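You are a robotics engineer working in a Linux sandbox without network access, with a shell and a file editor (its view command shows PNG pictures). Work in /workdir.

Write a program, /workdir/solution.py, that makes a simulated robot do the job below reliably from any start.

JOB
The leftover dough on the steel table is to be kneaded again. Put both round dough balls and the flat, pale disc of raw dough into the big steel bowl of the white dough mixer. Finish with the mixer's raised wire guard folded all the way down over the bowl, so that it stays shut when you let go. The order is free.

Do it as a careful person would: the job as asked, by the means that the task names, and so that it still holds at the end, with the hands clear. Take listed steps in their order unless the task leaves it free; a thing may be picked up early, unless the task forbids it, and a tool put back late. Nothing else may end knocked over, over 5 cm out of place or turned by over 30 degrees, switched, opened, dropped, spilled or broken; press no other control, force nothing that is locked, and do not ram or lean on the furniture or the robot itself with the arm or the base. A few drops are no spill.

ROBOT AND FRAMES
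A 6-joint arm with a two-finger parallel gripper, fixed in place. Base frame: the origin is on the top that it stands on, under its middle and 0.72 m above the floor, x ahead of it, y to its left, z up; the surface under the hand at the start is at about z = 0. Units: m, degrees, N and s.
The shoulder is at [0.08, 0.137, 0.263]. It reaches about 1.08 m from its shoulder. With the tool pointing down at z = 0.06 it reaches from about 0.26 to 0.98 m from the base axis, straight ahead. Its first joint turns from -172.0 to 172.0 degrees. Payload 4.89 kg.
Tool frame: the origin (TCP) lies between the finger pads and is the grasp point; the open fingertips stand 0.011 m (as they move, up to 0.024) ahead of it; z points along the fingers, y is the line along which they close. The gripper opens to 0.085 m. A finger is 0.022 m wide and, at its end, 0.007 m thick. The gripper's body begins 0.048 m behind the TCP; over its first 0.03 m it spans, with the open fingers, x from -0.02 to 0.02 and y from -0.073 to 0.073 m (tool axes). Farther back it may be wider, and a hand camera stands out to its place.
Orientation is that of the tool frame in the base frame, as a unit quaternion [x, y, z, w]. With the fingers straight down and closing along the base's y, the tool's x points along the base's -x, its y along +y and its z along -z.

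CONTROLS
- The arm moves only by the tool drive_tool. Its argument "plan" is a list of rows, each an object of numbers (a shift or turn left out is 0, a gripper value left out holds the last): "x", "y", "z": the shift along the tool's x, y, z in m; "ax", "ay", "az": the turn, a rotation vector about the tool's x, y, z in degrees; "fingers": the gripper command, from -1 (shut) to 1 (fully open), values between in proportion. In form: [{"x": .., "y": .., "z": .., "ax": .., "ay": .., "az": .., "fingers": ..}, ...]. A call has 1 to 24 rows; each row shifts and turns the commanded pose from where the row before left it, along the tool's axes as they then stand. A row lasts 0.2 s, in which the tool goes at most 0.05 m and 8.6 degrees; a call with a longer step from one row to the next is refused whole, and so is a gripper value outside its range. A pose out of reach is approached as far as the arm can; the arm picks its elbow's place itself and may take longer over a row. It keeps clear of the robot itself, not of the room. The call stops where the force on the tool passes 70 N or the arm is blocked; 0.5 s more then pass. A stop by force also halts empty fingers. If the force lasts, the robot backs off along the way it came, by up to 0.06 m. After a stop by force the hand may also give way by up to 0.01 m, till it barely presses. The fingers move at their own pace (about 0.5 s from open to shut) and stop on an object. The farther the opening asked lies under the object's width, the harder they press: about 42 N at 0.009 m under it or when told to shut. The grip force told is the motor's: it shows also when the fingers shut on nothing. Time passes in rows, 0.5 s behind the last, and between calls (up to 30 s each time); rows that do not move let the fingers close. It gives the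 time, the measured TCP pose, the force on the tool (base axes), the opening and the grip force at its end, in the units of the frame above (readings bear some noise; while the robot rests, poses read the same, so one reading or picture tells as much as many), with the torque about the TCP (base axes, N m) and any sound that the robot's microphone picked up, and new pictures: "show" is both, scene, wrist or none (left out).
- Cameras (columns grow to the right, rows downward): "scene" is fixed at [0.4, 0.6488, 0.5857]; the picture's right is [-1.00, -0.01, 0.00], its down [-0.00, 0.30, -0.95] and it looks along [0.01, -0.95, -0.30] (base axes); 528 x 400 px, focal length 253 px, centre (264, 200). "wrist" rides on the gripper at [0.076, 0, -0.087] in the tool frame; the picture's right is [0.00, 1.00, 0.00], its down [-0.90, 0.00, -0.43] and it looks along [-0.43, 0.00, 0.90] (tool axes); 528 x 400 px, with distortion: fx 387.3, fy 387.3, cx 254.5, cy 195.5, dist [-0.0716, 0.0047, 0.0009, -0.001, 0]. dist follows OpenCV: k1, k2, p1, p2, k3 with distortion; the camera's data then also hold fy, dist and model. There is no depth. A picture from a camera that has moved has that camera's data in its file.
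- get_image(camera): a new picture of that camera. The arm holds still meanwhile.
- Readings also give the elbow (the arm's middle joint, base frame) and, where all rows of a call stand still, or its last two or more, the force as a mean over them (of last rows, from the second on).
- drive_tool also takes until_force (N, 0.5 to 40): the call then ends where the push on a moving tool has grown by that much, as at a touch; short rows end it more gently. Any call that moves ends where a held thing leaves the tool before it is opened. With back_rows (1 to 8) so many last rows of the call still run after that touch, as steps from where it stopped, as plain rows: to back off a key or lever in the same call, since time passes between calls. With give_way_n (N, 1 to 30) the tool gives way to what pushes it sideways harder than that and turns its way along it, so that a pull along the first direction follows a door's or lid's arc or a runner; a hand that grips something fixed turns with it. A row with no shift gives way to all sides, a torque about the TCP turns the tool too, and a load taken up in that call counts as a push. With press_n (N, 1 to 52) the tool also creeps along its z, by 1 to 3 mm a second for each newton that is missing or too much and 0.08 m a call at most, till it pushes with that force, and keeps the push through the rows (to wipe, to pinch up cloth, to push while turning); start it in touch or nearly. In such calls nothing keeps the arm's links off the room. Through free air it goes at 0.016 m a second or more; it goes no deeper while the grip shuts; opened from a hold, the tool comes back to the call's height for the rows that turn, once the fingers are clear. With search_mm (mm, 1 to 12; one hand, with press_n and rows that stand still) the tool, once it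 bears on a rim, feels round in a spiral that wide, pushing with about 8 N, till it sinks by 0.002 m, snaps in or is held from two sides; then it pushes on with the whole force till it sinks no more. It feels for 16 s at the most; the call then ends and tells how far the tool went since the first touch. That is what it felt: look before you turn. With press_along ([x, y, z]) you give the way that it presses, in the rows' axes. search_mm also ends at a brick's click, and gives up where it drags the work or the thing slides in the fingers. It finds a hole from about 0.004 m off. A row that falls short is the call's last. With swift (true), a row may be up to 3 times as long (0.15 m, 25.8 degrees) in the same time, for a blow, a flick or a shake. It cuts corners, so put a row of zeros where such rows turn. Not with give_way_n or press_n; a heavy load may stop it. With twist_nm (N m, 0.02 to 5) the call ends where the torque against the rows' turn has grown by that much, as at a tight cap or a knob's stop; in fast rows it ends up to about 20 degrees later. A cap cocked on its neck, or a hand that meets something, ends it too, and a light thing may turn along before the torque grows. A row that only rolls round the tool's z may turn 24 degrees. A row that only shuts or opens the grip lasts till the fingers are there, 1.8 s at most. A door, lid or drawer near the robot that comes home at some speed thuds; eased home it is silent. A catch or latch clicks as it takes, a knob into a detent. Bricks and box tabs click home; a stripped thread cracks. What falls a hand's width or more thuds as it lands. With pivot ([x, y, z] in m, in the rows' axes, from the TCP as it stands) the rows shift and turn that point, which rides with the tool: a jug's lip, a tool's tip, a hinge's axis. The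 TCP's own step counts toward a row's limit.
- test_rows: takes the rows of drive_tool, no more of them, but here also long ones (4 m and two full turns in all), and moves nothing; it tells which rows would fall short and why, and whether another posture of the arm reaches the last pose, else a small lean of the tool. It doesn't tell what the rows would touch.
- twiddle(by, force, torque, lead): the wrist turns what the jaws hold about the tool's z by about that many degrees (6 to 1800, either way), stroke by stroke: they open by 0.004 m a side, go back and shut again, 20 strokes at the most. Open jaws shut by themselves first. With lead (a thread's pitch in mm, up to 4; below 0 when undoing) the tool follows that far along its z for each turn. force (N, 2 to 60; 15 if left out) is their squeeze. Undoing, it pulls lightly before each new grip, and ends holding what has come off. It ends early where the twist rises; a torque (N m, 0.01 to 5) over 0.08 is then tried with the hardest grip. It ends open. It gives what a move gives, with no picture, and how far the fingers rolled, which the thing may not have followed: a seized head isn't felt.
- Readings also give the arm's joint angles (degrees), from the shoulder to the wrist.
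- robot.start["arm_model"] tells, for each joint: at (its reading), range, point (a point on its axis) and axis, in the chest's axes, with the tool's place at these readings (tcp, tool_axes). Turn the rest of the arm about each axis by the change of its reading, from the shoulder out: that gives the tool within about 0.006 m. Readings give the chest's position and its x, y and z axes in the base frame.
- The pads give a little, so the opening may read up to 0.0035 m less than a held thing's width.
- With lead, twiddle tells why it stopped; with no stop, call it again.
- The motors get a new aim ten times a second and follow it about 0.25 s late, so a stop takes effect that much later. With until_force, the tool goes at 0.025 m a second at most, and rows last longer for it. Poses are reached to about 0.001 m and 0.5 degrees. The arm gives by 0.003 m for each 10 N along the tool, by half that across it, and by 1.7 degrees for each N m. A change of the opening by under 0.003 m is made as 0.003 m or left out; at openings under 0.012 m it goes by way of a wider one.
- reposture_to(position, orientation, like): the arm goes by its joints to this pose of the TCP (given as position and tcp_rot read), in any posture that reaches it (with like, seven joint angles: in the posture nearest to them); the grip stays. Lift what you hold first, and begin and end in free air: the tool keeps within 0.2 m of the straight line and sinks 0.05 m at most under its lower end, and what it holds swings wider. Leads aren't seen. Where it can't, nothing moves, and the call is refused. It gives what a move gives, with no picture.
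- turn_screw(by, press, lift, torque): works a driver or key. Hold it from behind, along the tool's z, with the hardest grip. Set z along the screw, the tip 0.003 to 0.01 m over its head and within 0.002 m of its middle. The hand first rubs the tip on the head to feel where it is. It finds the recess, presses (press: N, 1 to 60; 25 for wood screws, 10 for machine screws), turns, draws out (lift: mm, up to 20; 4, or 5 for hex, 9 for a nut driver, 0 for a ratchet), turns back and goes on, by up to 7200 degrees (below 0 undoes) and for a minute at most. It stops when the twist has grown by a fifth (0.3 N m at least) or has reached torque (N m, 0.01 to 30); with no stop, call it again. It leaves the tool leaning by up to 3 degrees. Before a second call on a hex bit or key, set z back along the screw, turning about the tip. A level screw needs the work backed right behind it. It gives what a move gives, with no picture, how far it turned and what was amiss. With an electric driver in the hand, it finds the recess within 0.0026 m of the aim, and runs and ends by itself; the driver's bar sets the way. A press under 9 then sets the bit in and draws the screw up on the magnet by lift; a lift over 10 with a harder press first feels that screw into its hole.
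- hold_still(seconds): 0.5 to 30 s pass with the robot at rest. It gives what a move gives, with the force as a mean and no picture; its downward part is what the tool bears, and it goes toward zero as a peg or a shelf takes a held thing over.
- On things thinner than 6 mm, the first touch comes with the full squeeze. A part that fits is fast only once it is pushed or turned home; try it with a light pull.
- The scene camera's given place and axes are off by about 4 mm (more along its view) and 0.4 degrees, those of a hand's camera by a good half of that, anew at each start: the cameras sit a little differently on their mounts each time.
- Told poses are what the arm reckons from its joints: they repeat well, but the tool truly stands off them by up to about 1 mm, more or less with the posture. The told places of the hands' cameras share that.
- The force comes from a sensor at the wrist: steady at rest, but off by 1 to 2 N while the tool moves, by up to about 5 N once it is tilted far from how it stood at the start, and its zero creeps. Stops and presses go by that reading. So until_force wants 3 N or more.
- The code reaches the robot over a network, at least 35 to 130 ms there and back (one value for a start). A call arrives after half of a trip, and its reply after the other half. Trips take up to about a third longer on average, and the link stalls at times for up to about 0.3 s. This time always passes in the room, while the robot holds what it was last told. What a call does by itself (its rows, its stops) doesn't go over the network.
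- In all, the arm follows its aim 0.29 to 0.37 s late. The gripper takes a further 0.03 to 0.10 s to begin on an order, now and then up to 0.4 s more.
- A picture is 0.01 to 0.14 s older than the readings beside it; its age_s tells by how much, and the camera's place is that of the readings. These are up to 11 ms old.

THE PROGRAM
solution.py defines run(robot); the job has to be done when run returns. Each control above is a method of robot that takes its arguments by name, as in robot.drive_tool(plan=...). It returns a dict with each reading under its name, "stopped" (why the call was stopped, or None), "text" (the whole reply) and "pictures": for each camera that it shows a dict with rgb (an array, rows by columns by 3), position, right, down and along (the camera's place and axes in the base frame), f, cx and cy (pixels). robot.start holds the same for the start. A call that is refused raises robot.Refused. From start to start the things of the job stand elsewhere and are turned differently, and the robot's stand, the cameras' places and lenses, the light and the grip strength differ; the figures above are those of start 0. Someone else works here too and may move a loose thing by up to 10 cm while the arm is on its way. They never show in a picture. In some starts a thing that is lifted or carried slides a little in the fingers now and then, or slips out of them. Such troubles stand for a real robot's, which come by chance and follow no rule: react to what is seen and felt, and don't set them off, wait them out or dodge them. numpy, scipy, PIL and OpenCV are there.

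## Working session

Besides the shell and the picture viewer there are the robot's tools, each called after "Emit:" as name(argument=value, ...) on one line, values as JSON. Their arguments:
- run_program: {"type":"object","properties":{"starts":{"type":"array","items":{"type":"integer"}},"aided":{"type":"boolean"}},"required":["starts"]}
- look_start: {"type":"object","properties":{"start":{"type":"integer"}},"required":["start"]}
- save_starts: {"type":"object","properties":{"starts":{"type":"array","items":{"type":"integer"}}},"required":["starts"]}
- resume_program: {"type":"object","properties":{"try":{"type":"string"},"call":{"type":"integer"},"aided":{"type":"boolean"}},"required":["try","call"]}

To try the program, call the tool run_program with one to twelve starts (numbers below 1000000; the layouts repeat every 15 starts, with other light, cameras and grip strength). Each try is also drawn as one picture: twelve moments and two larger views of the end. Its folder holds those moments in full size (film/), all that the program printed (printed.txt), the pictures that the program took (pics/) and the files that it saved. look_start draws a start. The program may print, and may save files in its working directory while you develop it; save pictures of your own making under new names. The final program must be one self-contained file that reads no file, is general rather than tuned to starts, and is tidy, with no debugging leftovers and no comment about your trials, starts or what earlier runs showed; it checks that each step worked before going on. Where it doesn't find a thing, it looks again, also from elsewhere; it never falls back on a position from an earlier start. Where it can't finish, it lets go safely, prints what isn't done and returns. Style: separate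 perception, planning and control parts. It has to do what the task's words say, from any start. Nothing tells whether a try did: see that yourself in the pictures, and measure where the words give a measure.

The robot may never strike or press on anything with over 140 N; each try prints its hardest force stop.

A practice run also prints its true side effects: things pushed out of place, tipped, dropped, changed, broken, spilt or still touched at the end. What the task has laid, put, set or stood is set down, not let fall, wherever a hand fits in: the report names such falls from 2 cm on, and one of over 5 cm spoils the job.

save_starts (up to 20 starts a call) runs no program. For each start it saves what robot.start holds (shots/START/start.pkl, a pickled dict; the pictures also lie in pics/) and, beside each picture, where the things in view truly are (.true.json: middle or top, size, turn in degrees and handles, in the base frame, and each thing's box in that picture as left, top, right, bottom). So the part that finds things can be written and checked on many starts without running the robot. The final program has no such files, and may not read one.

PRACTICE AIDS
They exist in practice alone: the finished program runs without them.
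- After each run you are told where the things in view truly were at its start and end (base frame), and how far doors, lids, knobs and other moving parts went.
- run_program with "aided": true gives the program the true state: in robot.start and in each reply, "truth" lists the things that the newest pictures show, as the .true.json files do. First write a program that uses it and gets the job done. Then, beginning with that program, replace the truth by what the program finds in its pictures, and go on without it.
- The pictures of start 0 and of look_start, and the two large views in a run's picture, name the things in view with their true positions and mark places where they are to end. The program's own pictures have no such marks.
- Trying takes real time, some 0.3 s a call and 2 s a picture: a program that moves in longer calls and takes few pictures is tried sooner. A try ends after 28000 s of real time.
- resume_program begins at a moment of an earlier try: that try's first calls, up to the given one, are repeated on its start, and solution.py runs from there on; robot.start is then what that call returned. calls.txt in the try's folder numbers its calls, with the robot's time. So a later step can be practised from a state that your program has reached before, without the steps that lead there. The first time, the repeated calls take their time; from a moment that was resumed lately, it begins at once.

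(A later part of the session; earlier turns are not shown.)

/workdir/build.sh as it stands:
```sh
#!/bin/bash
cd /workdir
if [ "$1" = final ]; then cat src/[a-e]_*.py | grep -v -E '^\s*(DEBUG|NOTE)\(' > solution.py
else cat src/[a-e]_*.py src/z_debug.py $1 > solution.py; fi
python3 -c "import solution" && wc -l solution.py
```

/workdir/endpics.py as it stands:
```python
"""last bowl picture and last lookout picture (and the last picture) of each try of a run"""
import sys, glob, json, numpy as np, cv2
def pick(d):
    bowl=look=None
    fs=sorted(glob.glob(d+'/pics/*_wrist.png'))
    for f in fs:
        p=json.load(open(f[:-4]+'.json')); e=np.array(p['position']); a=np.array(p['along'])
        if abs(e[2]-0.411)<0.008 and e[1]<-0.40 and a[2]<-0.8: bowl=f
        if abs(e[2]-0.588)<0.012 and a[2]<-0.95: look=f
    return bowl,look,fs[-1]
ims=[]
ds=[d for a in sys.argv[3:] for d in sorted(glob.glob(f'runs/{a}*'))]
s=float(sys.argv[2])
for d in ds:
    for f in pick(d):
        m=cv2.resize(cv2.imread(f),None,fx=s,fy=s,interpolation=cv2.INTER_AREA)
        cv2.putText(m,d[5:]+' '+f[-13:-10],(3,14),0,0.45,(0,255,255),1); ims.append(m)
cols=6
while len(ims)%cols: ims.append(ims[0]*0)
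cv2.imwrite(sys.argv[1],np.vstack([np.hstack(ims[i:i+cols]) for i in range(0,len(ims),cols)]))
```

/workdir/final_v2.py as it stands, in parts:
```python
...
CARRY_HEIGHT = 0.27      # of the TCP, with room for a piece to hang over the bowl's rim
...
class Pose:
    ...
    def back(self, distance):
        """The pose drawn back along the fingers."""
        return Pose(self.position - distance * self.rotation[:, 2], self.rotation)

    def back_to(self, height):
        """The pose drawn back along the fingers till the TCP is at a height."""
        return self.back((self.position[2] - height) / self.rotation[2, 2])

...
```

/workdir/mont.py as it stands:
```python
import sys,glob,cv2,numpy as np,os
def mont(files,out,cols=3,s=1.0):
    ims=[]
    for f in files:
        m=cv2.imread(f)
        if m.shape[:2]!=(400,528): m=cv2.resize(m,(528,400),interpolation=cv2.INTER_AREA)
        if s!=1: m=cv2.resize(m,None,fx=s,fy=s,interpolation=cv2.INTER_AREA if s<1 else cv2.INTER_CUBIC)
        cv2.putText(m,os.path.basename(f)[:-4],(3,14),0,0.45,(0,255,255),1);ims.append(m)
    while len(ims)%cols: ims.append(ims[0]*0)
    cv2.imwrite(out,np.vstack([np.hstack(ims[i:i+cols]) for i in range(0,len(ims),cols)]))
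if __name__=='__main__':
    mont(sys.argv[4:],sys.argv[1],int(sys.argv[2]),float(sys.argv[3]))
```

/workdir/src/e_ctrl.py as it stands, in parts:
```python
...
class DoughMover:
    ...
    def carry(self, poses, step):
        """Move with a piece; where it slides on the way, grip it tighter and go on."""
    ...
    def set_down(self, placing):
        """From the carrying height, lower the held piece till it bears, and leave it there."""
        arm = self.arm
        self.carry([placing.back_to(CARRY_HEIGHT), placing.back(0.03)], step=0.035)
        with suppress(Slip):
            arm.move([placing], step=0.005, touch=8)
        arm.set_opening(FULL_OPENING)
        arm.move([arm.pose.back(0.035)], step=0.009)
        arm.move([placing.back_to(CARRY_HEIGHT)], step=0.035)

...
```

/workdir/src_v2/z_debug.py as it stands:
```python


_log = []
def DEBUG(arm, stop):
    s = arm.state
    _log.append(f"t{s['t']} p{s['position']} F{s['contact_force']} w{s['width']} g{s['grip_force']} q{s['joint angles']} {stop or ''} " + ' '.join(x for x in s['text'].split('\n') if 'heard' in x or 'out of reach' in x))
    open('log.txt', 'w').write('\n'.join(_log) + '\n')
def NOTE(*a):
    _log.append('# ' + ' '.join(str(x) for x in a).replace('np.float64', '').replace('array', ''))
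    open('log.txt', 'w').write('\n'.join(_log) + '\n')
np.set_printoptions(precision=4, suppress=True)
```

Emit:
run_program(starts=[42008,43509,45010,46511,48012,49513,51014])

```text
start 42008: the program ran to its end; ended at 158 s after 103 calls; force stops 0; side effects: none; picture: runs/038_start42008/film.png
truly, at the start (base frame, m): masa ball middle [0.326, -0.402, 0.022]; masa ball middle [0.359, -0.242, 0.02]; raw arepa middle [0.17, -0.37, 0.007]; mixer guard middle [0.236, -0.752, 0.518], turned to 134.5 degrees (shut 0.0, open 134.0)
truly, at the end (base frame, m): mixer guard middle [0.236, -0.717, 0.315], turned to -0.0 degrees (shut 0.0, open 134.0); head lock lever middle [0.496, -0.526, 0.227], turned to 0.0 degrees (shut 0.0, open 90.0); feed tray middle [0.631, -0.447, 0.383], turned -90.0 degrees; grinder pusher middle [0.631, -0.546, 0.481], turned -90.0 degrees
truly, parts that move: mixer guard turns from 0 (shut) to 134 (open) degrees: 134.5 at the start, -0 to 134.5 on the way, -0 at the end; grinder stop button slides from 0 (shut) to 4 (open) mm: -0 at the start, -0 to -0 on the way, -0 at the end; grinder start button slides from 0 (shut) to 4 (open) mm: -0 at the start, -0 to -0 on the way, -0 at the end; head lock lever turns from 0 (shut) to 90 (open) degrees: 0 at the start, 0 to 0 on the way, 0 at the end; mixer bowl turns from 0 (shut) to 360 (open) degrees: 0 at the start, 0 to 0 on the way, -0 at the end; dough spiral turns from 0 (shut) to 360 (open) degrees: 0 at the start, 0 to 0 on the way, 0 at the end; mixer bowl turns from 0 (shut) to 360 (open) degrees: 0 at the start, 0 to 0 on the way, -0 at the end
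Done: the dough is in the bowl and the guard is shut.

start 43509: the program ran to its end; ended at 158 s after 103 calls; force stops 0; side effects: none; picture: runs/038_start43509/film.png
truly, at the start (base frame, m): masa ball middle [0.326, -0.352, 0.022]; masa ball middle [0.359, -0.192, 0.02]; raw arepa middle [0.17, -0.319, 0.007]; mixer guard middle [0.237, -0.702, 0.518], turned to 134.5 degrees (shut 0.0, open 134.0)
truly, at the end (base frame, m): mixer guard middle [0.237, -0.667, 0.315], turned to -0.0 degrees (shut 0.0, open 134.0); head lock lever middle [0.496, -0.476, 0.227], turned to 0.0 degrees (shut 0.0, open 90.0); feed tray middle [0.631, -0.397, 0.383], turned -90.0 degrees; grinder pusher middle [0.631, -0.496, 0.481], turned -90.0 degrees
truly, parts that move: mixer guard turns from 0 (shut) to 134 (open) degrees: 134.5 at the start, -0 to 134.5 on the way, -0 at the end; head lock lever turns from 0 (shut) to 90 (open) degrees: 0 at the start, 0 to 0 on the way, 0 at the end; grinder stop button slides from 0 (shut) to 4 (open) mm: -0 at the start, -0 to -0 on the way, -0 at the end; grinder start button slides from 0 (shut) to 4 (open) mm: -0 at the start, -0 to -0 on the way, -0 at the end; mixer bowl turns from 0 (shut) to 360 (open) degrees: 0 at the start, 0 to 0 on the way, 0 at the end; dough spiral turns from 0 (shut) to 360 (open) degrees: 0 at the start, 0 to 0 on the way, 0 at the end; mixer bowl turns from 0 (shut) to 360 (open) degrees: 0 at the start, 0 to 0 on the way, 0 at the end
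Done: the dough is in the bowl and the guard is shut.

start 45010: the program ran to its end; ended at 155 s after 103 calls; force stops 0; side effects: none; picture: runs/038_start45010/film.png
truly, at the start (base frame, m): masa ball middle [0.326, -0.402, 0.022]; masa ball middle [0.359, -0.242, 0.02]; raw arepa middle [0.17, -0.369, 0.007]; mixer guard middle [0.237, -0.752, 0.518], turned to 134.5 degrees (shut 0.0, open 134.0)
truly, at the end (base frame, m): mixer guard middle [0.237, -0.717, 0.315], turned to -0.0 degrees (shut 0.0, open 134.0); head lock lever middle [0.496, -0.526, 0.227], turned to 0.0 degrees (shut 0.0, open 90.0); feed tray middle [0.631, -0.447, 0.383], turned -90.0 degrees; grinder pusher middle [0.631, -0.546, 0.481], turned -90.0 degrees; flour scoop middle [0.36, -0.137, 0.021], turned 7.0 degrees
truly, parts that move: mixer guard turns from 0 (shut) to 134 (open) degrees: 134.5 at the start, -0 to 134.5 on the way, -0 at the end; grinder stop button slides from 0 (shut) to 4 (open) mm: -0 at the start, -0 to -0 on the way, -0 at the end; grinder start button slides from 0 (shut) to 4 (open) mm: -0 at the start, -0 to -0 on the way, -0 at the end; head lock lever turns from 0 (shut) to 90 (open) degrees: 0 at the start, 0 to 0 on the way, 0 at the end; kitchen scale tare button slides from 0 (shut) to 2 (open) mm: -0 at the start, -0 to -0 on the way, -0 at the end; mixer bowl turns from 0 (shut) to 360 (open) degrees: 0 at the start, 0 to 0 on the way, 0 at the end; dough spiral turns from 0 (shut) to 360 (open) degrees: 0 at the start, 0 to 0 on the way, 0 at the end; mixer bowl turns from 0 (shut) to 360 (open) degrees: 0 at the start, 0 to 0 on the way, 0 at the end
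Done: the dough is in the bowl and the guard is shut.

start 46511: the program ran to its end; ended at 158 s after 103 calls; force stops 0; side effects: none; picture: runs/038_start46511/film.png
truly, at the start (base frame, m): masa ball middle [0.326, -0.352, 0.022]; masa ball middle [0.359, -0.192, 0.02]; raw arepa middle [0.17, -0.319, 0.007]; mixer guard middle [0.237, -0.702, 0.518], turned to 134.5 degrees (shut 0.0, open 134.0)
truly, at the end (base frame, m): mixer guard middle [0.237, -0.667, 0.315], turned to -0.0 degrees (shut 0.0, open 134.0); head lock lever middle [0.496, -0.476, 0.227], turned to 0.0 degrees (shut 0.0, open 90.0); feed tray middle [0.631, -0.397, 0.383], turned -90.0 degrees; grinder pusher middle [0.631, -0.496, 0.481], turned -90.0 degrees
truly, parts that move: mixer guard turns from 0 (shut) to 134 (open) degrees: 134.5 at the start, -0 to 134.5 on the way, -0 at the end; head lock lever turns from 0 (shut) to 90 (open) degrees: 0 at the start, 0 to 0 on the way, 0 at the end; grinder stop button slides from 0 (shut) to 4 (open) mm: -0 at the start, -0 to -0 on the way, -0 at the end; grinder start button slides from 0 (shut) to 4 (open) mm: -0 at the start, -0 to -0 on the way, -0 at the end; mixer bowl turns from 0 (shut) to 360 (open) degrees: 0 at the start, 0 to 0 on the way, 0 at the end; dough spiral turns from 0 (shut) to 360 (open) degrees: 0 at the start, 0 to 0 on the way, 0 at the end; mixer bowl turns from 0 (shut) to 360 (open) degrees: 0 at the start, 0 to 0 on the way, -0 at the end
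Done: the dough is in the bowl and the guard is shut.

start 48012: the program ran to its end; ended at 162 s after 103 calls; force stops 0; side effects: none; picture: runs/038_start48012/film.png
truly, at the start (base frame, m): masa ball middle [0.326, -0.402, 0.022]; mixer bowl top [0.24, -0.759, 0.036], turned -90.0 degrees; masa ball middle [0.359, -0.242, 0.02]; raw arepa middle [0.17, -0.37, 0.007]; mixer guard middle [0.236, -0.752, 0.518], turned to 134.5 degrees (shut 0.0, open 134.0)
truly, at the end (base frame, m): mixer guard middle [0.236, -0.717, 0.315], turned to -0.0 degrees (shut 0.0, open 134.0); head lock lever middle [0.496, -0.526, 0.227], turned to 0.0 degrees (shut 0.0, open 90.0); feed tray middle [0.631, -0.447, 0.383], turned -90.0 degrees; grinder pusher middle [0.631, -0.546, 0.481], turned -90.0 degrees
truly, parts that move: mixer guard turns from 0 (shut) to 134 (open) degrees: 134.5 at the start, -0 to 134.5 on the way, -0 at the end; grinder stop button slides from 0 (shut) to 4 (open) mm: -0 at the start, -0 to -0 on the way, -0 at the end; grinder start button slides from 0 (shut) to 4 (open) mm: -0 at the start, -0 to -0 on the way, -0 at the end; head lock lever turns from 0 (shut) to 90 (open) degrees: 0 at the start, 0 to 0 on the way, 0 at the end; mixer bowl turns from 0 (shut) to 360 (open) degrees: 0 at the start, 0 to 0 on the way, 0 at the end; kitchen scale tare button slides from 0 (shut) to 2 (open) mm: -0 at the start, -0 to -0 on the way, -0 at the end; dough spiral turns from 0 (shut) to 360 (open) degrees: 0 at the start, 0 to 0 on the way, 0 at the end; mixer bowl turns from 0 (shut) to 360 (open) degrees: 0 at the start, 0 to 0 on the way, -0 at the end
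Done: the dough is in the bowl and the guard is shut.

start 49513: the program ran to its end; ended at 153 s after 103 calls; force stops 0; side effects: none; picture: runs/038_start49513/film.png
truly, at the start (base frame, m): masa ball middle [0.326, -0.402, 0.022]; mixer bowl top [0.24, -0.759, 0.036], turned -90.0 degrees; masa ball middle [0.359, -0.242, 0.02]; raw arepa middle [0.17, -0.37, 0.007]; mixer guard middle [0.236, -0.752, 0.518], turned to 134.5 degrees (shut 0.0, open 134.0)
truly, at the end (base frame, m): mixer guard middle [0.236, -0.717, 0.315], turned to -0.0 degrees (shut 0.0, open 134.0); head lock lever middle [0.496, -0.526, 0.227], turned to 0.0 degrees (shut 0.0, open 90.0); feed tray middle [0.631, -0.447, 0.383], turned -90.0 degrees; grinder pusher middle [0.631, -0.546, 0.481], turned -90.0 degrees
truly, parts that move: mixer guard turns from 0 (shut) to 134 (open) degrees: 134.5 at the start, -0 to 134.5 on the way, -0 at the end; grinder stop button slides from 0 (shut) to 4 (open) mm: -0 at the start, -0 to -0 on the way, -0 at the end; grinder start button slides from 0 (shut) to 4 (open) mm: -0 at the start, -0 to -0 on the way, -0 at the end; head lock lever turns from 0 (shut) to 90 (open) degrees: 0 at the start, 0 to 0 on the way, 0 at the end; mixer bowl turns from 0 (shut) to 360 (open) degrees: 0 at the start, 0 to 0 on the way, 0 at the end; dough spiral turns from 0 (shut) to 360 (open) degrees: 0 at the start, 0 to 0 on the way, 0 at the end; mixer bowl turns from 0 (shut) to 360 (open) degrees: 0 at the start, 0 to 0 on the way, 0 at the end
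Done: the dough is in the bowl and the guard is shut.

start 51014: the program ran to its end; ended at 158 s after 104 calls; force stops 0; side effects: none; picture: runs/038_start51014/film.png
truly, at the start (base frame, m): masa ball middle [0.326, -0.352, 0.022]; mixer bowl top [0.24, -0.709, 0.036], turned -90.0 degrees; masa ball middle [0.359, -0.192, 0.02]; raw arepa middle [0.17, -0.319, 0.007]; mixer guard middle [0.237, -0.702, 0.518], turned to 134.5 degrees (shut 0.0, open 134.0)
truly, at the end (base frame, m): masa ball middle [0.203, -0.682, 0.061]; mixer guard middle [0.237, -0.667, 0.315], turned to -0.0 degrees (shut 0.0, open 134.0); head lock lever middle [0.496, -0.476, 0.227], turned to 0.0 degrees (shut 0.0, open 90.0); feed tray middle [0.631, -0.397, 0.383], turned -90.0 degrees; grinder pusher middle [0.631, -0.496, 0.481], turned -90.0 degrees
truly, parts that move: mixer guard turns from 0 (shut) to 134 (open) degrees: 134.5 at the start, -0 to 134.5 on the way, -0 at the end; grinder stop button slides from 0 (shut) to 4 (open) mm: -0 at the start, -0 to -0 on the way, -0 at the end; grinder start button slides from 0 (shut) to 4 (open) mm: -0 at the start, -0 to -0 on the way, -0 at the end; head lock lever turns from 0 (shut) to 90 (open) degrees: 0 at the start, 0 to 0 on the way, 0 at the end; mixer bowl turns from 0 (shut) to 360 (open) degrees: 0 at the start, 0 to 0 on the way, 0 at the end; dough spiral turns from 0 (shut) to 360 (open) degrees: 0 at the start, 0 to 0 on the way, 0 at the end; mixer bowl turns from 0 (shut) to 360 (open) degrees: 0 at the start, 0 to 0 on the way, -0 at the end
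Done: the dough is in the bowl and the guard is shut.
```

```bash
cd /workdir && cmp solution.py final_v2.py && echo same && python3 endpics.py v/a.png 0.5 037_ 038_; for s in 36004 37505 40507; do echo $s; sed -n 27,104p runs/037_start$s/calls.txt | tr '\n' ';' | sed 's/ s drive_tool/ D/g; s/ s get_image/ I/g; s/ s test_rows/ T/g'; echo; done
```

```text
same
36004
27 35.7 D;28 37.3 D;29 37.5 T;30 41.0 D;31 44.0 D;32 46.1 D;33 47.5 D;34 49.0 D;35 50.8 D;36 53.1 D;37 53.1 I;38 53.2 T;39 55.4 D;40 55.4 I;41 55.7 T;42 57.4 D;43 57.5 I;44 57.7 T;45 60.0 D;46 60.1 I;47 61.2 D;48 64.4 D;49 64.5 I;50 68.8 D;51 70.4 D;52 70.5 T;53 75.3 D;54 78.2 D;55 80.2 D;56 81.5 D;57 83.1 D;58 84.8 D;59 88.2 D;60 88.2 I;61 88.3 T;62 90.5 D;63 90.5 I;64 90.8 T;65 92.7 D;66 92.8 I;67 93.0 T;68 95.3 D;69 95.4 I;70 96.5 D;71 99.7 D;72 99.7 I;73 109.5 D;74 111.0 D;75 111.2 T;76 112.7 D;77 114.3 D;78 115.7 D;79 117.2 D;80 119.8 D;81 119.8 I;82 119.9 T;83 122.1 D;84 122.1 I;85 122.4 T;86 124.6 D;87 124.6 I;88 124.8 T;89 127.2 D;90 127.3 I;91 128.4 D;92 131.6 D;93 131.6 I;94 136.7 D;95 138.3 D;96 138.5 T;97 143.5 D;98 146.5 D;99 148.6 D;100 151.3 D;101 152.9 D;102 154.6 D;103 158.0 D;104 158.0 I;
37505
27 37.0 D;28 38.6 D;29 38.8 T;30 42.5 D;31 45.5 D;32 47.6 D;33 49.2 D;34 50.8 D;35 52.6 D;36 55.0 D;37 55.0 I;38 55.1 T;39 57.4 D;40 57.5 I;41 57.7 T;42 59.5 D;43 59.6 I;44 59.8 T;45 62.2 D;46 62.3 I;47 63.5 D;48 66.6 D;49 66.7 I;50 71.0 D;51 72.6 D;52 72.8 T;53 76.0 D;54 79.0 D;55 81.2 D;56 82.5 D;57 84.1 D;58 85.9 D;59 87.3 D;60 87.4 I;61 87.5 T;62 89.6 D;63 89.7 I;64 90.0 T;65 91.9 D;66 92.0 I;67 92.2 T;68 94.6 D;69 94.7 I;70 95.9 D;71 99.2 D;72 99.3 I;73 104.5 D;74 106.1 D;75 106.3 T;76 110.0 D;77 111.0 D;78 112.5 D;79 113.4 D;80 115.0 D;81 115.1 I;82 115.2 T;83 117.4 D;84 117.5 I;85 117.7 T;86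 119.5 D;87 119.5 I;88 119.8 T;89 122.0 D;90 122.0 I;91 123.2 D;92 126.6 D;93 126.7 I;94 136.3 D;95 137.9 D;96 138.1 T;97 140.9 D;98 143.9 D;99 146.0 D;100 147.4 D;101 149.0 D;102 150.8 D;103 152.5 D;104 152.6 I;
40507
27 35.4 D;28 37.0 D;29 37.2 T;30 40.7 D;31 44.7 D;32 46.3 D;33 47.6 D;34 49.8 D;35 52.1 D;36 52.2 I;37 52.3 T;38 54.4 D;39 54.5 I;40 54.8 T;41 56.6 D;42 56.7 I;43 56.9 T;44 59.2 D;45 59.3 I;46 60.5 D;47 63.6 D;48 63.7 I;49 73.7 D;50 75.2 D;51 75.4 T;52 78.5 D;53 81.7 D;54 83.6 D;55 84.9 D;56 86.6 D;57 88.3 D;58 89.6 D;59 89.7 I;60 89.8 T;61 92.0 D;62 92.0 I;63 92.3 T;64 94.2 D;65 94.3 I;66 94.5 T;67 96.8 D;68 96.9 I;69 98.1 D;70 101.4 D;71 101.5 I;72 105.6 D;73 107.7 D;74 108.0 T;75 112.7 D;76 115.6 D;77 117.8 D;78 119.3 D;79 120.8 D;80 122.5 D;81 125.8 D;82 125.9 I;83 126.0 T;84 128.2 D;85 128.3 I;86 130.6 D;87 130.7 I;88 132.5 D;89 132.6 I;90 135.5 D;91 135.6 I;92 138.0 D;93 140.8 D;94 146.3 D;95 149.4 D;96 151.9 D;97 155.5 D;98 158.2 D;99 160.8 D;100 162.7 D;101 166.5 D;102 166.6 I;
```

View /workdir/v/a.png

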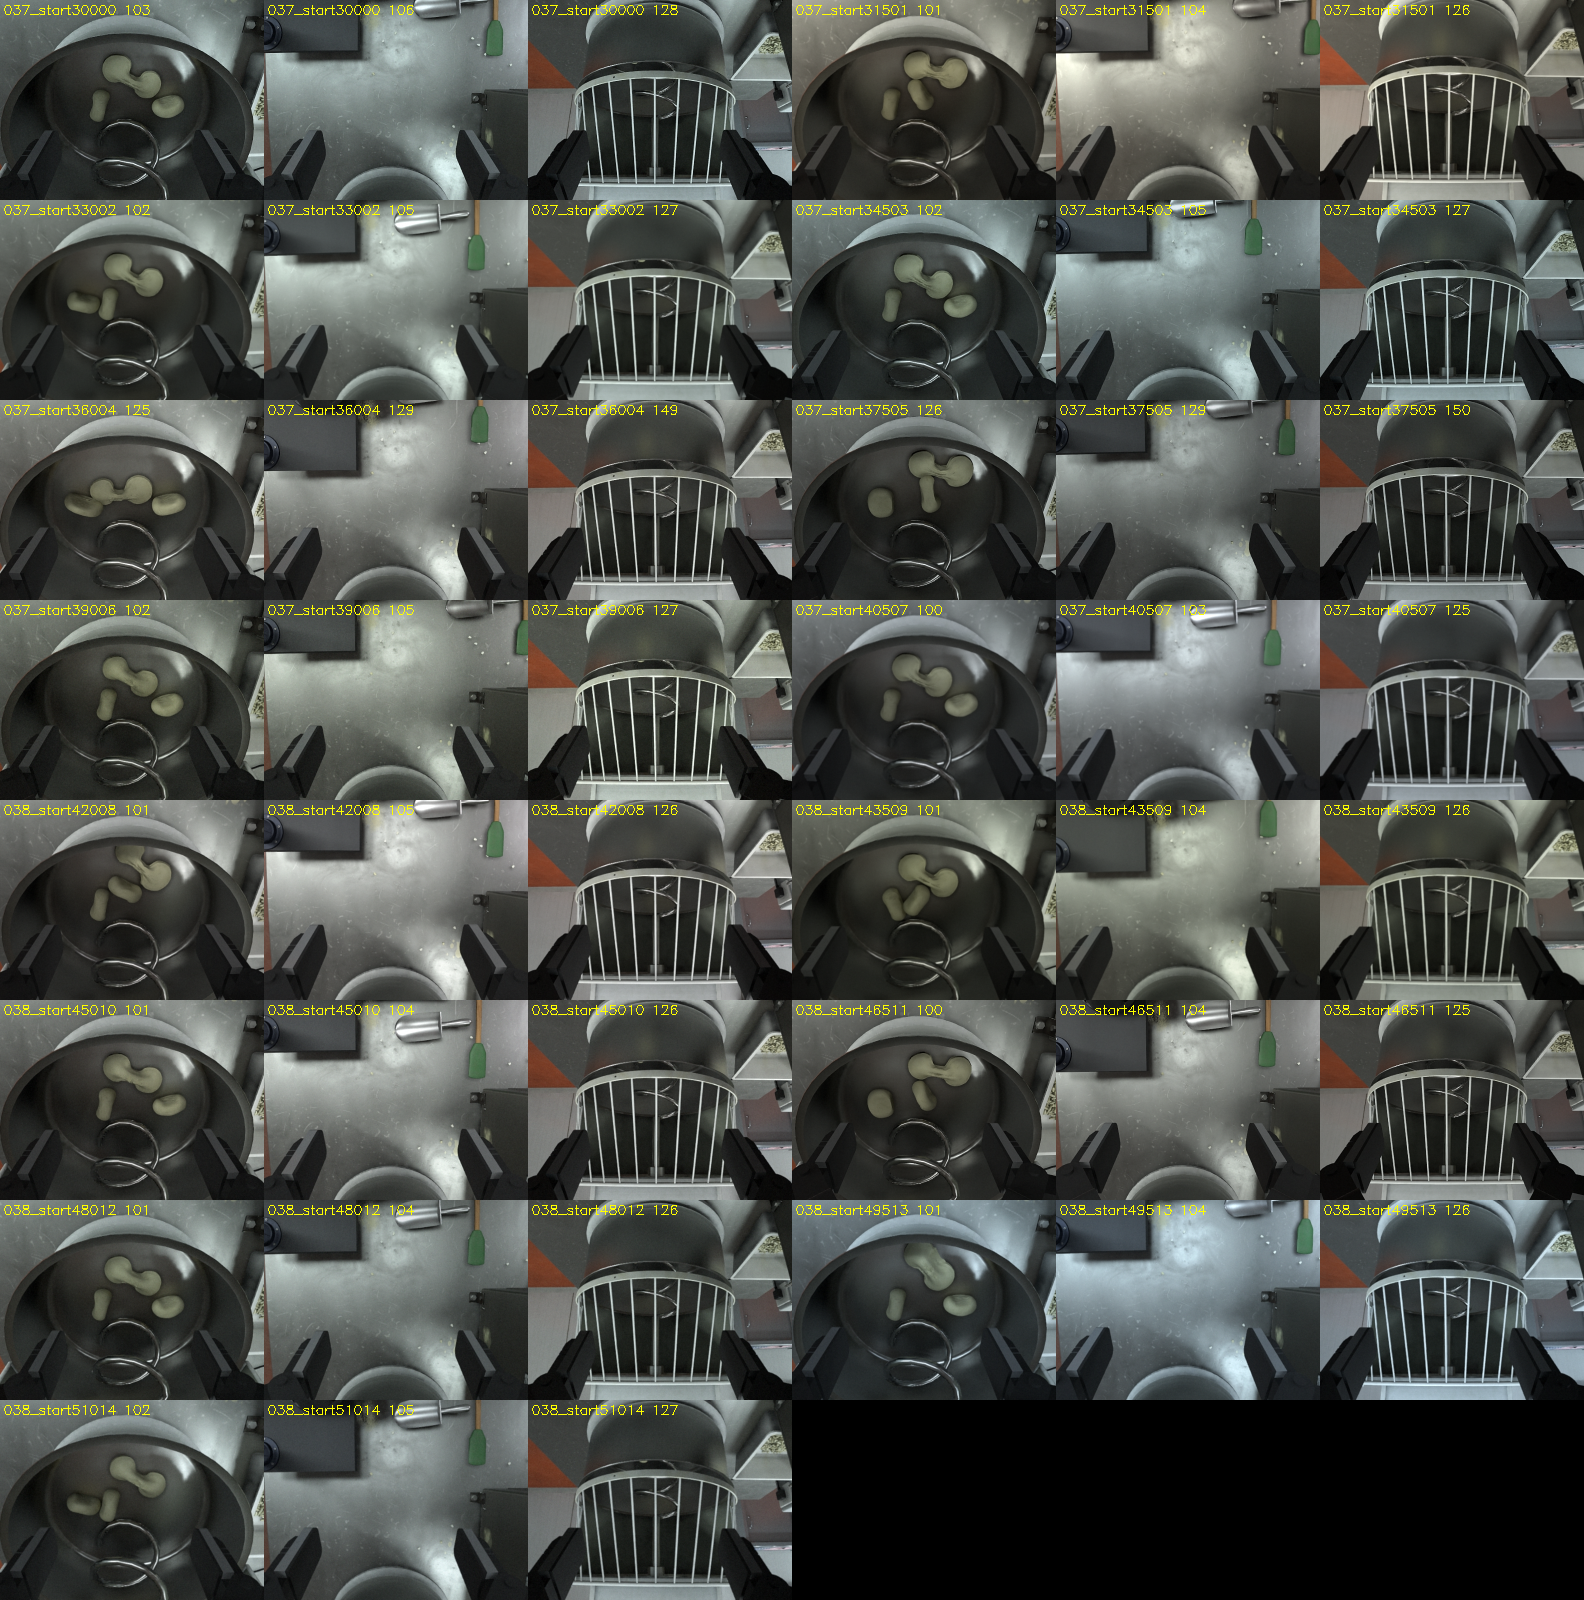

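```bash
cd /workdir && cat > solution.py <<'EOF'
def run(robot):
    s = robot.start
    print(s["t"], s["position"], s["contact_force"], s["width"], s["grip_force"], s["text"].split("chest axes")[1][55:300])
    robot.get_image(camera="wrist")
EOF
```

```text
(no output)
```

Emit:
resume_program(try="037_start40507", call=31)

```text
start 40507: the program ran to its end; ended at 45 s after 1 calls; force stops 0; side effects: none; picture: runs/039_start40507/film.png
truly, at the start (base frame, m): masa ball middle [0.326, -0.402, 0.022]; masa ball middle [0.359, -0.242, 0.02]; raw arepa middle [0.17, -0.369, 0.007]; mixer guard middle [0.237, -0.752, 0.518], turned to 134.5 degrees (shut 0.0, open 134.0)
truly, at the end (base frame, m): masa ball middle [0.326, -0.402, 0.022]; mixer bowl top [0.24, -0.759, 0.036], turned -90.0 degrees; masa ball middle [0.359, -0.242, 0.02]; raw arepa middle [0.245, -0.671, 0.046]; mixer guard middle [0.237, -0.752, 0.518], turned to 134.5 degrees (shut 0.0, open 134.0); mixer bowl middle [0.24, -0.759, 0.083], turned to 0.0 degrees (shut 0.0, open 360.0); dough spiral middle [0.243, -0.849, 0.188], turned to 0.0 degrees (shut 0.0, open 360.0); head lock lever middle [0.496, -0.526, 0.227], turned to 0.0 degrees (shut 0.0, open 90.0); masa tub middle [0.629, -0.739, 0.043], turned -90.0 degrees
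truly, parts that move: mixer guard turns from 0 (shut) to 134 (open) degrees: 134.5 at the start, 134.5 to 134.5 on the way, 134.5 at the end; head lock lever turns from 0 (shut) to 90 (open) degrees: 0 at the start, 0 to 0 on the way, 0 at the end; kitchen scale tare button slides from 0 (shut) to 2 (open) mm: -0 at the start, -0 to -0 on the way, -0 at the end; mixer bowl turns from 0 (shut) to 360 (open) degrees: 0 at the start, 0 to 0 on the way, 0 at the end; dough spiral turns from 0 (shut) to 360 (open) degrees: 0 at the start, 0 to 0 on the way, 0 at the end; mixer bowl turns from 0 (shut) to 360 (open) degrees: 0 at the start, 0 to 0 on the way, 0 at the end
44.7 [0.2437, -0.6755, 0.0948] [0.4, -0.2, -0.1] 0.0163 0.1 topped in row 11: the held thing left the tool; the commanded pose is now the measured one
```

Emit:
resume_program(try="037_start36004", call=76)

```text
start 36004: the program ran to its end; ended at 113 s after 1 calls; force stops 0; side effects: none; picture: runs/040_start36004/film.png
truly, at the start (base frame, m): masa ball middle [0.326, -0.352, 0.022]; masa ball middle [0.359, -0.192, 0.02]; raw arepa middle [0.17, -0.319, 0.007]; mixer guard middle [0.237, -0.702, 0.518], turned to 134.5 degrees (shut 0.0, open 134.0)
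truly, at the end (base frame, m): masa ball middle [0.357, -0.195, 0.023]; mixer guard middle [0.237, -0.702, 0.518], turned to 134.5 degrees (shut 0.0, open 134.0); flour scoop middle [0.36, 0.018, 0.021], turned 7.0 degrees; silicone spatula middle [0.5, 0.003, 0.007], turned -90.0 degrees; head lock lever middle [0.496, -0.476, 0.227], turned to 0.0 degrees (shut 0.0, open 90.0); kitchen scale tare button middle [0.214, 0.128, 0.019], slid to -0.0 (shut 0.0, open 0.002); feed tray middle [0.631, -0.397, 0.383], turned -90.0 degrees; kitchen scale middle [0.3, 0.183, 0.009], turned -90.0 degrees
truly, parts that move: mixer guard turns from 0 (shut) to 134 (open) degrees: 134.5 at the start, 134.5 to 134.5 on the way, 134.5 at the end; head lock lever turns from 0 (shut) to 90 (open) degrees: 0 at the start, 0 to 0 on the way, 0 at the end; mixer bowl turns from 0 (shut) to 360 (open) degrees: 0 at the start, 0 to 0 on the way, 0 at the end; kitchen scale tare button slides from 0 (shut) to 2 (open) mm: -0 at the start, -0 to -0 on the way, -0 at the end; dough spiral turns from 0 (shut) to 360 (open) degrees: 0 at the start, 0 to 0 on the way, 0 at the end
112.7 [0.359, -0.189, 0.1872] [0.2, -0.9, -0.5] 0.022 0.0 topped in row 4: the held thing left the tool; the commanded pose is now the measured one
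```

Emit:
resume_program(try="037_start37505", call=76)

```text
start 37505: the program ran to its end; ended at 110 s after 1 calls; force stops 0; side effects: none; picture: runs/041_start37505/film.png
truly, at the start (base frame, m): masa ball middle [0.326, -0.402, 0.022]; mixer bowl top [0.24, -0.759, 0.036], turned -90.0 degrees; masa ball middle [0.359, -0.242, 0.02]; raw arepa middle [0.17, -0.37, 0.007]; mixer guard middle [0.236, -0.752, 0.518], turned to 134.5 degrees (shut 0.0, open 134.0)
truly, at the end (base frame, m): masa ball middle [0.2, -0.729, 0.061]; mixer bowl top [0.24, -0.759, 0.036], turned -90.0 degrees; masa ball middle [0.245, -0.448, 0.015]; mixer guard middle [0.236, -0.752, 0.518], turned to 134.5 degrees (shut 0.0, open 134.0); head lock lever middle [0.496, -0.526, 0.227], turned to 0.0 degrees (shut 0.0, open 90.0); mixer bowl middle [0.24, -0.759, 0.083], turned to 0.0 degrees (shut 0.0, open 360.0); feed tray middle [0.631, -0.447, 0.383], turned -90.0 degrees; dough spiral middle [0.243, -0.849, 0.188], turned to 0.0 degrees (shut 0.0, open 360.0); grinder pusher middle [0.631, -0.546, 0.481], turned -90.0 degrees
truly, parts that move: mixer guard turns from 0 (shut) to 134 (open) degrees: 134.5 at the start, 134.5 to 134.5 on the way, 134.5 at the end; grinder stop button slides from 0 (shut) to 4 (open) mm: -0 at the start, -0 to -0 on the way, -0 at the end; grinder start button slides from 0 (shut) to 4 (open) mm: -0 at the start, -0 to -0 on the way, -0 at the end; head lock lever turns from 0 (shut) to 90 (open) degrees: 0 at the start, 0 to 0 on the way, 0 at the end; mixer bowl turns from 0 (shut) to 360 (open) degrees: 0 at the start, 0 to 0 on the way, 0 at the end; kitchen scale tare button slides from 0 (shut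) to 2 (open) mm: -0 at the start, -0 to -0 on the way, -0 at the end; dough spiral turns from 0 (shut) to 360 (open) degrees: 0 at the start, 0 to 0 on the way, 0 at the end
110.0 [0.2606, -0.4701, 0.2688] [0.0, -0.4, 0.2] 0.0224 0.0 1.0]]
stopped in row 15: the held thing left the tool; the commanded pose is now the measured one
```

```bash
cd /workdir && cp final_v2.py solution.py && cmp solution.py final_v2.py && python3 mont.py v/a.png 3 0.9 $(ls runs/039*/pics/*_wrist.png | tail -1) $(ls runs/040*/pics/*_wrist.png | tail -1) $(ls runs/041*/pics/*_wrist.png | tail -1)
```

```text
(no output)
```

View /workdir/v/a.png

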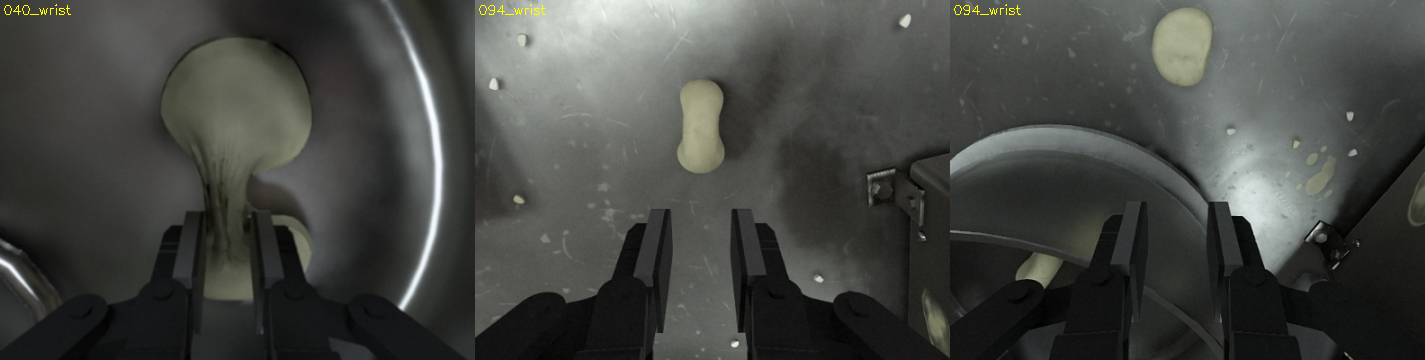

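```bash
cd /workdir && python3 - <<'EOF'
p='src/e_ctrl.py'; s=open(p).read()
old="""        self.carry([placing.back_to(CARRY_HEIGHT), placing.back(0.03)], step=0.035)
        with suppress(Slip):"""
new="""        slowing = [placing.back(distance) for distance in (0.075, 0.05, 0.037, 0.03)]
        self.carry([placing.back_to(CARRY_HEIGHT)] + slowing, step=0.035)
        with suppress(Slip):"""
assert old in s
open(p,'w').write(s.replace(old,new))
EOF
./build.sh final && cp solution.py final_v3.py && diff final_v2.py solution.py; python3 -c "print([(s, s%15) for s in [600000+3001*i for i in range(15)]])"
```

```text
927 solution.py
826c826,827
<         self.carry([placing.back_to(CARRY_HEIGHT), placing.back(0.03)], step=0.035)
---
>         slowing = [placing.back(distance) for distance in (0.075, 0.05, 0.037, 0.03)]
>         self.carry([placing.back_to(CARRY_HEIGHT)] + slowing, step=0.035)
[(600000, 0), (603001, 1), (606002, 2), (609003, 3), (612004, 4), (615005, 5), (618006, 6), (621007, 7), (624008, 8), (627009, 9), (630010, 10), (633011, 11), (636012, 12), (639013, 13), (642014, 14)]
```

Emit:
run_program(starts=[600000,603001,606002,609003,612004,615005,618006,621007])

```text
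start 600000: the program ran to its end; ended at 164 s after 103 calls; force stops 0; side effects: none; picture: runs/042_start600000/film.png
truly, at the start (base frame, m): masa ball middle [0.326, -0.402, 0.022]; masa ball middle [0.359, -0.242, 0.02]; raw arepa middle [0.17, -0.369, 0.007]; mixer guard middle [0.237, -0.752, 0.518], turned to 134.5 degrees (shut 0.0, open 134.0)
truly, at the end (base frame, m): mixer guard middle [0.237, -0.717, 0.315], turned to -0.0 degrees (shut 0.0, open 134.0); head lock lever middle [0.496, -0.526, 0.227], turned to 0.0 degrees (shut 0.0, open 90.0); feed tray middle [0.631, -0.447, 0.383], turned -90.0 degrees; grinder pusher middle [0.631, -0.546, 0.481], turned -90.0 degrees
truly, parts that move: mixer guard turns from 0 (shut) to 134 (open) degrees: 134.5 at the start, -0 to 134.5 on the way, -0 at the end; head lock lever turns from 0 (shut) to 90 (open) degrees: 0 at the start, 0 to 0 on the way, 0 at the end; grinder stop button slides from 0 (shut) to 4 (open) mm: -0 at the start, -0 to -0 on the way, -0 at the end; grinder start button slides from 0 (shut) to 4 (open) mm: -0 at the start, -0 to -0 on the way, -0 at the end; mixer bowl turns from 0 (shut) to 360 (open) degrees: 0 at the start, 0 to 0 on the way, 0 at the end; dough spiral turns from 0 (shut) to 360 (open) degrees: 0 at the start, 0 to 0 on the way, 0 at the end; mixer bowl turns from 0 (shut) to 360 (open) degrees: 0 at the start, 0 to 0 on the way, -0 at the end
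Done: the dough is in the bowl and the guard is shut.

start 603001: the program ran to its end; ended at 152 s after 103 calls; force stops 0; side effects: none; picture: runs/042_start603001/film.png
truly, at the start (base frame, m): masa ball middle [0.326, -0.402, 0.022]; mixer bowl top [0.24, -0.759, 0.036], turned -90.0 degrees; masa ball middle [0.359, -0.242, 0.02]; raw arepa middle [0.17, -0.37, 0.007]; mixer guard middle [0.236, -0.752, 0.518], turned to 134.5 degrees (shut 0.0, open 134.0)
truly, at the end (base frame, m): mixer guard middle [0.236, -0.717, 0.315], turned to -0.0 degrees (shut 0.0, open 134.0); head lock lever middle [0.496, -0.526, 0.227], turned to 0.0 degrees (shut 0.0, open 90.0); feed tray middle [0.631, -0.447, 0.383], turned -90.0 degrees; grinder pusher middle [0.631, -0.546, 0.481], turned -90.0 degrees
truly, parts that move: mixer guard turns from 0 (shut) to 134 (open) degrees: 134.5 at the start, -0 to 134.5 on the way, -0 at the end; grinder stop button slides from 0 (shut) to 4 (open) mm: -0 at the start, -0 to -0 on the way, -0 at the end; grinder start button slides from 0 (shut) to 4 (open) mm: -0 at the start, -0 to -0 on the way, -0 at the end; head lock lever turns from 0 (shut) to 90 (open) degrees: 0 at the start, 0 to 0 on the way, 0 at the end; mixer bowl turns from 0 (shut) to 360 (open) degrees: 0 at the start, 0 to 0 on the way, 0 at the end; kitchen scale tare button slides from 0 (shut) to 2 (open) mm: -0 at the start, -0 to -0 on the way, -0 at the end; dough spiral turns from 0 (shut) to 360 (open) degrees: 0 at the start, 0 to 0 on the way, 0 at the end; mixer bowl turns from 0 (shut) to 360 (open) degrees: 0 at the start, 0 to 0 on the way, 0 at the end
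Done: the dough is in the bowl and the guard is shut.

start 606002: the program ran to its end; ended at 170 s after 103 calls; force stops 0; side effects: none; picture: runs/042_start606002/film.png
truly, at the start (base frame, m): masa ball middle [0.326, -0.402, 0.022]; mixer bowl top [0.24, -0.759, 0.036], turned -90.0 degrees; masa ball middle [0.359, -0.242, 0.02]; raw arepa middle [0.17, -0.37, 0.007]; mixer guard middle [0.236, -0.752, 0.518], turned to 134.5 degrees (shut 0.0, open 134.0)
truly, at the end (base frame, m): mixer guard middle [0.236, -0.717, 0.315], turned to -0.0 degrees (shut 0.0, open 134.0); head lock lever middle [0.496, -0.526, 0.227], turned to 0.0 degrees (shut 0.0, open 90.0); feed tray middle [0.631, -0.447, 0.383], turned -90.0 degrees; grinder pusher middle [0.631, -0.546, 0.481], turned -90.0 degrees
truly, parts that move: mixer guard turns from 0 (shut) to 134 (open) degrees: 134.5 at the start, -0 to 134.5 on the way, -0 at the end; grinder stop button slides from 0 (shut) to 4 (open) mm: -0 at the start, -0 to -0 on the way, -0 at the end; grinder start button slides from 0 (shut) to 4 (open) mm: -0 at the start, -0 to -0 on the way, -0 at the end; head lock lever turns from 0 (shut) to 90 (open) degrees: 0 at the start, 0 to 0 on the way, 0 at the end; kitchen scale tare button slides from 0 (shut) to 2 (open) mm: -0 at the start, -0 to -0 on the way, -0 at the end; mixer bowl turns from 0 (shut) to 360 (open) degrees: 0 at the start, 0 to 0 on the way, 0 at the end; dough spiral turns from 0 (shut) to 360 (open) degrees: 0 at the start, 0 to 0 on the way, 0 at the end; mixer bowl turns from 0 (shut) to 360 (open) degrees: 0 at the start, 0 to 0 on the way, -0 at the end
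Done: the dough is in the bowl and the guard is shut.

start 609003: the program ran to its end; ended at 160 s after 104 calls; force stops 0; side effects: none; picture: runs/042_start609003/film.png
truly, at the start (base frame, m): masa ball middle [0.326, -0.402, 0.022]; masa ball middle [0.359, -0.242, 0.02]; raw arepa middle [0.17, -0.369, 0.007]; mixer guard middle [0.237, -0.752, 0.518], turned to 134.5 degrees (shut 0.0, open 134.0)
truly, at the end (base frame, m): masa ball middle [0.183, -0.734, 0.062]; mixer guard middle [0.237, -0.717, 0.315], turned to -0.0 degrees (shut 0.0, open 134.0); head lock lever middle [0.496, -0.526, 0.227], turned to 0.0 degrees (shut 0.0, open 90.0); feed tray middle [0.631, -0.447, 0.383], turned -90.0 degrees; grinder pusher middle [0.631, -0.546, 0.481], turned -90.0 degrees
truly, parts that move: mixer guard turns from 0 (shut) to 134 (open) degrees: 134.5 at the start, -0 to 134.5 on the way, -0 at the end; head lock lever turns from 0 (shut) to 90 (open) degrees: 0 at the start, 0 to 0 on the way, 0 at the end; grinder stop button slides from 0 (shut) to 4 (open) mm: -0 at the start, -0 to -0 on the way, -0 at the end; grinder start button slides from 0 (shut) to 4 (open) mm: -0 at the start, -0 to -0 on the way, -0 at the end; mixer bowl turns from 0 (shut) to 360 (open) degrees: 0 at the start, 0 to 0 on the way, 0 at the end; dough spiral turns from 0 (shut) to 360 (open) degrees: 0 at the start, 0 to 0 on the way, 0 at the end; mixer bowl turns from 0 (shut) to 360 (open) degrees: 0 at the start, 0 to 0 on the way, 0 at the end
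Done: the dough is in the bowl and the guard is shut.

start 612004: the program ran to its end; ended at 161 s after 103 calls; force stops 0; side effects: none; picture: runs/042_start612004/film.png
truly, at the start (base frame, m): masa ball middle [0.326, -0.352, 0.022]; masa ball middle [0.359, -0.192, 0.02]; raw arepa middle [0.17, -0.319, 0.007]; mixer guard middle [0.237, -0.702, 0.518], turned to 134.5 degrees (shut 0.0, open 134.0)
truly, at the end (base frame, m): mixer guard middle [0.237, -0.667, 0.315], turned to -0.0 degrees (shut 0.0, open 134.0); head lock lever middle [0.496, -0.476, 0.227], turned to 0.0 degrees (shut 0.0, open 90.0); feed tray middle [0.631, -0.397, 0.383], turned -90.0 degrees; grinder pusher middle [0.631, -0.496, 0.481], turned -90.0 degrees
truly, parts that move: mixer guard turns from 0 (shut) to 134 (open) degrees: 134.5 at the start, -0 to 134.5 on the way, -0 at the end; head lock lever turns from 0 (shut) to 90 (open) degrees: 0 at the start, 0 to 0 on the way, 0 at the end; grinder stop button slides from 0 (shut) to 4 (open) mm: -0 at the start, -0 to -0 on the way, -0 at the end; grinder start button slides from 0 (shut) to 4 (open) mm: -0 at the start, -0 to -0 on the way, -0 at the end; mixer bowl turns from 0 (shut) to 360 (open) degrees: 0 at the start, 0 to 0 on the way, 0 at the end; dough spiral turns from 0 (shut) to 360 (open) degrees: 0 at the start, 0 to 0 on the way, 0 at the end; mixer bowl turns from 0 (shut) to 360 (open) degrees: 0 at the start, 0 to 0 on the way, -0 at the end; kitchen scale tare button slides from 0 (shut) to 2 (open) mm: -0 at the start, -0 to -0 on the way, -0 at the end
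Done: the dough is in the bowl and the guard is shut.

start 615005: the program ran to its end; ended at 163 s after 103 calls; force stops 0; side effects: none; picture: runs/042_start615005/film.png
truly, at the start (base frame, m): masa ball middle [0.326, -0.402, 0.022]; masa ball middle [0.359, -0.242, 0.02]; raw arepa middle [0.17, -0.369, 0.007]; mixer guard middle [0.237, -0.752, 0.518], turned to 134.5 degrees (shut 0.0, open 134.0)
truly, at the end (base frame, m): mixer guard middle [0.237, -0.717, 0.315], turned to -0.0 degrees (shut 0.0, open 134.0); head lock lever middle [0.496, -0.526, 0.227], turned to 0.0 degrees (shut 0.0, open 90.0); feed tray middle [0.631, -0.447, 0.383], turned -90.0 degrees; grinder pusher middle [0.631, -0.546, 0.481], turned -90.0 degrees
truly, parts that move: mixer guard turns from 0 (shut) to 134 (open) degrees: 134.5 at the start, -0 to 134.5 on the way, -0 at the end; grinder stop button slides from 0 (shut) to 4 (open) mm: -0 at the start, -0 to -0 on the way, -0 at the end; grinder start button slides from 0 (shut) to 4 (open) mm: -0 at the start, -0 to -0 on the way, -0 at the end; head lock lever turns from 0 (shut) to 90 (open) degrees: 0 at the start, 0 to 0 on the way, 0 at the end; mixer bowl turns from 0 (shut) to 360 (open) degrees: 0 at the start, 0 to 0 on the way, 0 at the end; dough spiral turns from 0 (shut) to 360 (open) degrees: 0 at the start, 0 to 0 on the way, 0 at the end; mixer bowl turns from 0 (shut) to 360 (open) degrees: 0 at the start, 0 to 0 on the way, -0 at the end
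Done: the dough is in the bowl and the guard is shut.

start 618006: the program ran to its end; ended at 164 s after 104 calls; force stops 0; side effects: none; picture: runs/042_start618006/film.png
truly, at the start (base frame, m): masa ball middle [0.326, -0.402, 0.022]; masa ball middle [0.359, -0.242, 0.02]; raw arepa middle [0.17, -0.369, 0.007]; mixer guard middle [0.237, -0.752, 0.518], turned to 134.5 degrees (shut 0.0, open 134.0)
truly, at the end (base frame, m): mixer guard middle [0.237, -0.717, 0.315], turned to -0.0 degrees (shut 0.0, open 134.0); head lock lever middle [0.496, -0.526, 0.227], turned to 0.0 degrees (shut 0.0, open 90.0); feed tray middle [0.631, -0.447, 0.383], turned -90.0 degrees; grinder pusher middle [0.631, -0.546, 0.481], turned -90.0 degrees
truly, parts that move: mixer guard turns from 0 (shut) to 134 (open) degrees: 134.5 at the start, -0 to 134.5 on the way, -0 at the end; head lock lever turns from 0 (shut) to 90 (open) degrees: 0 at the start, 0 to 0 on the way, 0 at the end; grinder stop button slides from 0 (shut) to 4 (open) mm: -0 at the start, -0 to -0 on the way, -0 at the end; grinder start button slides from 0 (shut) to 4 (open) mm: -0 at the start, -0 to -0 on the way, -0 at the end; mixer bowl turns from 0 (shut) to 360 (open) degrees: 0 at the start, 0 to 0 on the way, 0 at the end; dough spiral turns from 0 (shut) to 360 (open) degrees: 0 at the start, 0 to 0 on the way, 0 at the end; mixer bowl turns from 0 (shut) to 360 (open) degrees: 0 at the start, 0 to 0 on the way, 0 at the end; kitchen scale tare button slides from 0 (shut) to 2 (open) mm: -0 at the start, -0 to -0 on the way, -0 at the end
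Done: the dough is in the bowl and the guard is shut.

start 621007: the program ran to its end; ended at 164 s after 103 calls; force stops 0; side effects: none; picture: runs/042_start621007/film.png
truly, at the start (base frame, m): masa ball middle [0.326, -0.402, 0.022]; mixer bowl top [0.24, -0.759, 0.036], turned -90.0 degrees; masa ball middle [0.359, -0.242, 0.02]; raw arepa middle [0.17, -0.37, 0.007]; mixer guard middle [0.236, -0.752, 0.518], turned to 134.5 degrees (shut 0.0, open 134.0)
truly, at the end (base frame, m): mixer guard middle [0.236, -0.717, 0.315], turned to -0.0 degrees (shut 0.0, open 134.0); head lock lever middle [0.496, -0.526, 0.227], turned to 0.0 degrees (shut 0.0, open 90.0); feed tray middle [0.631, -0.447, 0.383], turned -90.0 degrees; grinder pusher middle [0.631, -0.546, 0.481], turned -90.0 degrees
truly, parts that move: mixer guard turns from 0 (shut) to 134 (open) degrees: 134.5 at the start, -0 to 134.5 on the way, -0 at the end; grinder stop button slides from 0 (shut) to 4 (open) mm: -0 at the start, -0 to -0 on the way, -0 at the end; grinder start button slides from 0 (shut) to 4 (open) mm: -0 at the start, -0 to -0 on the way, -0 at the end; head lock lever turns from 0 (shut) to 90 (open) degrees: 0 at the start, 0 to 0 on the way, 0 at the end; mixer bowl turns from 0 (shut) to 360 (open) degrees: 0 at the start, 0 to 0 on the way, 0 at the end; dough spiral turns from 0 (shut) to 360 (open) degrees: 0 at the start, 0 to 0 on the way, 0 at the end; mixer bowl turns from 0 (shut) to 360 (open) degrees: 0 at the start, 0 to 0 on the way, -0 at the end
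Done: the dough is in the bowl and the guard is shut.
```

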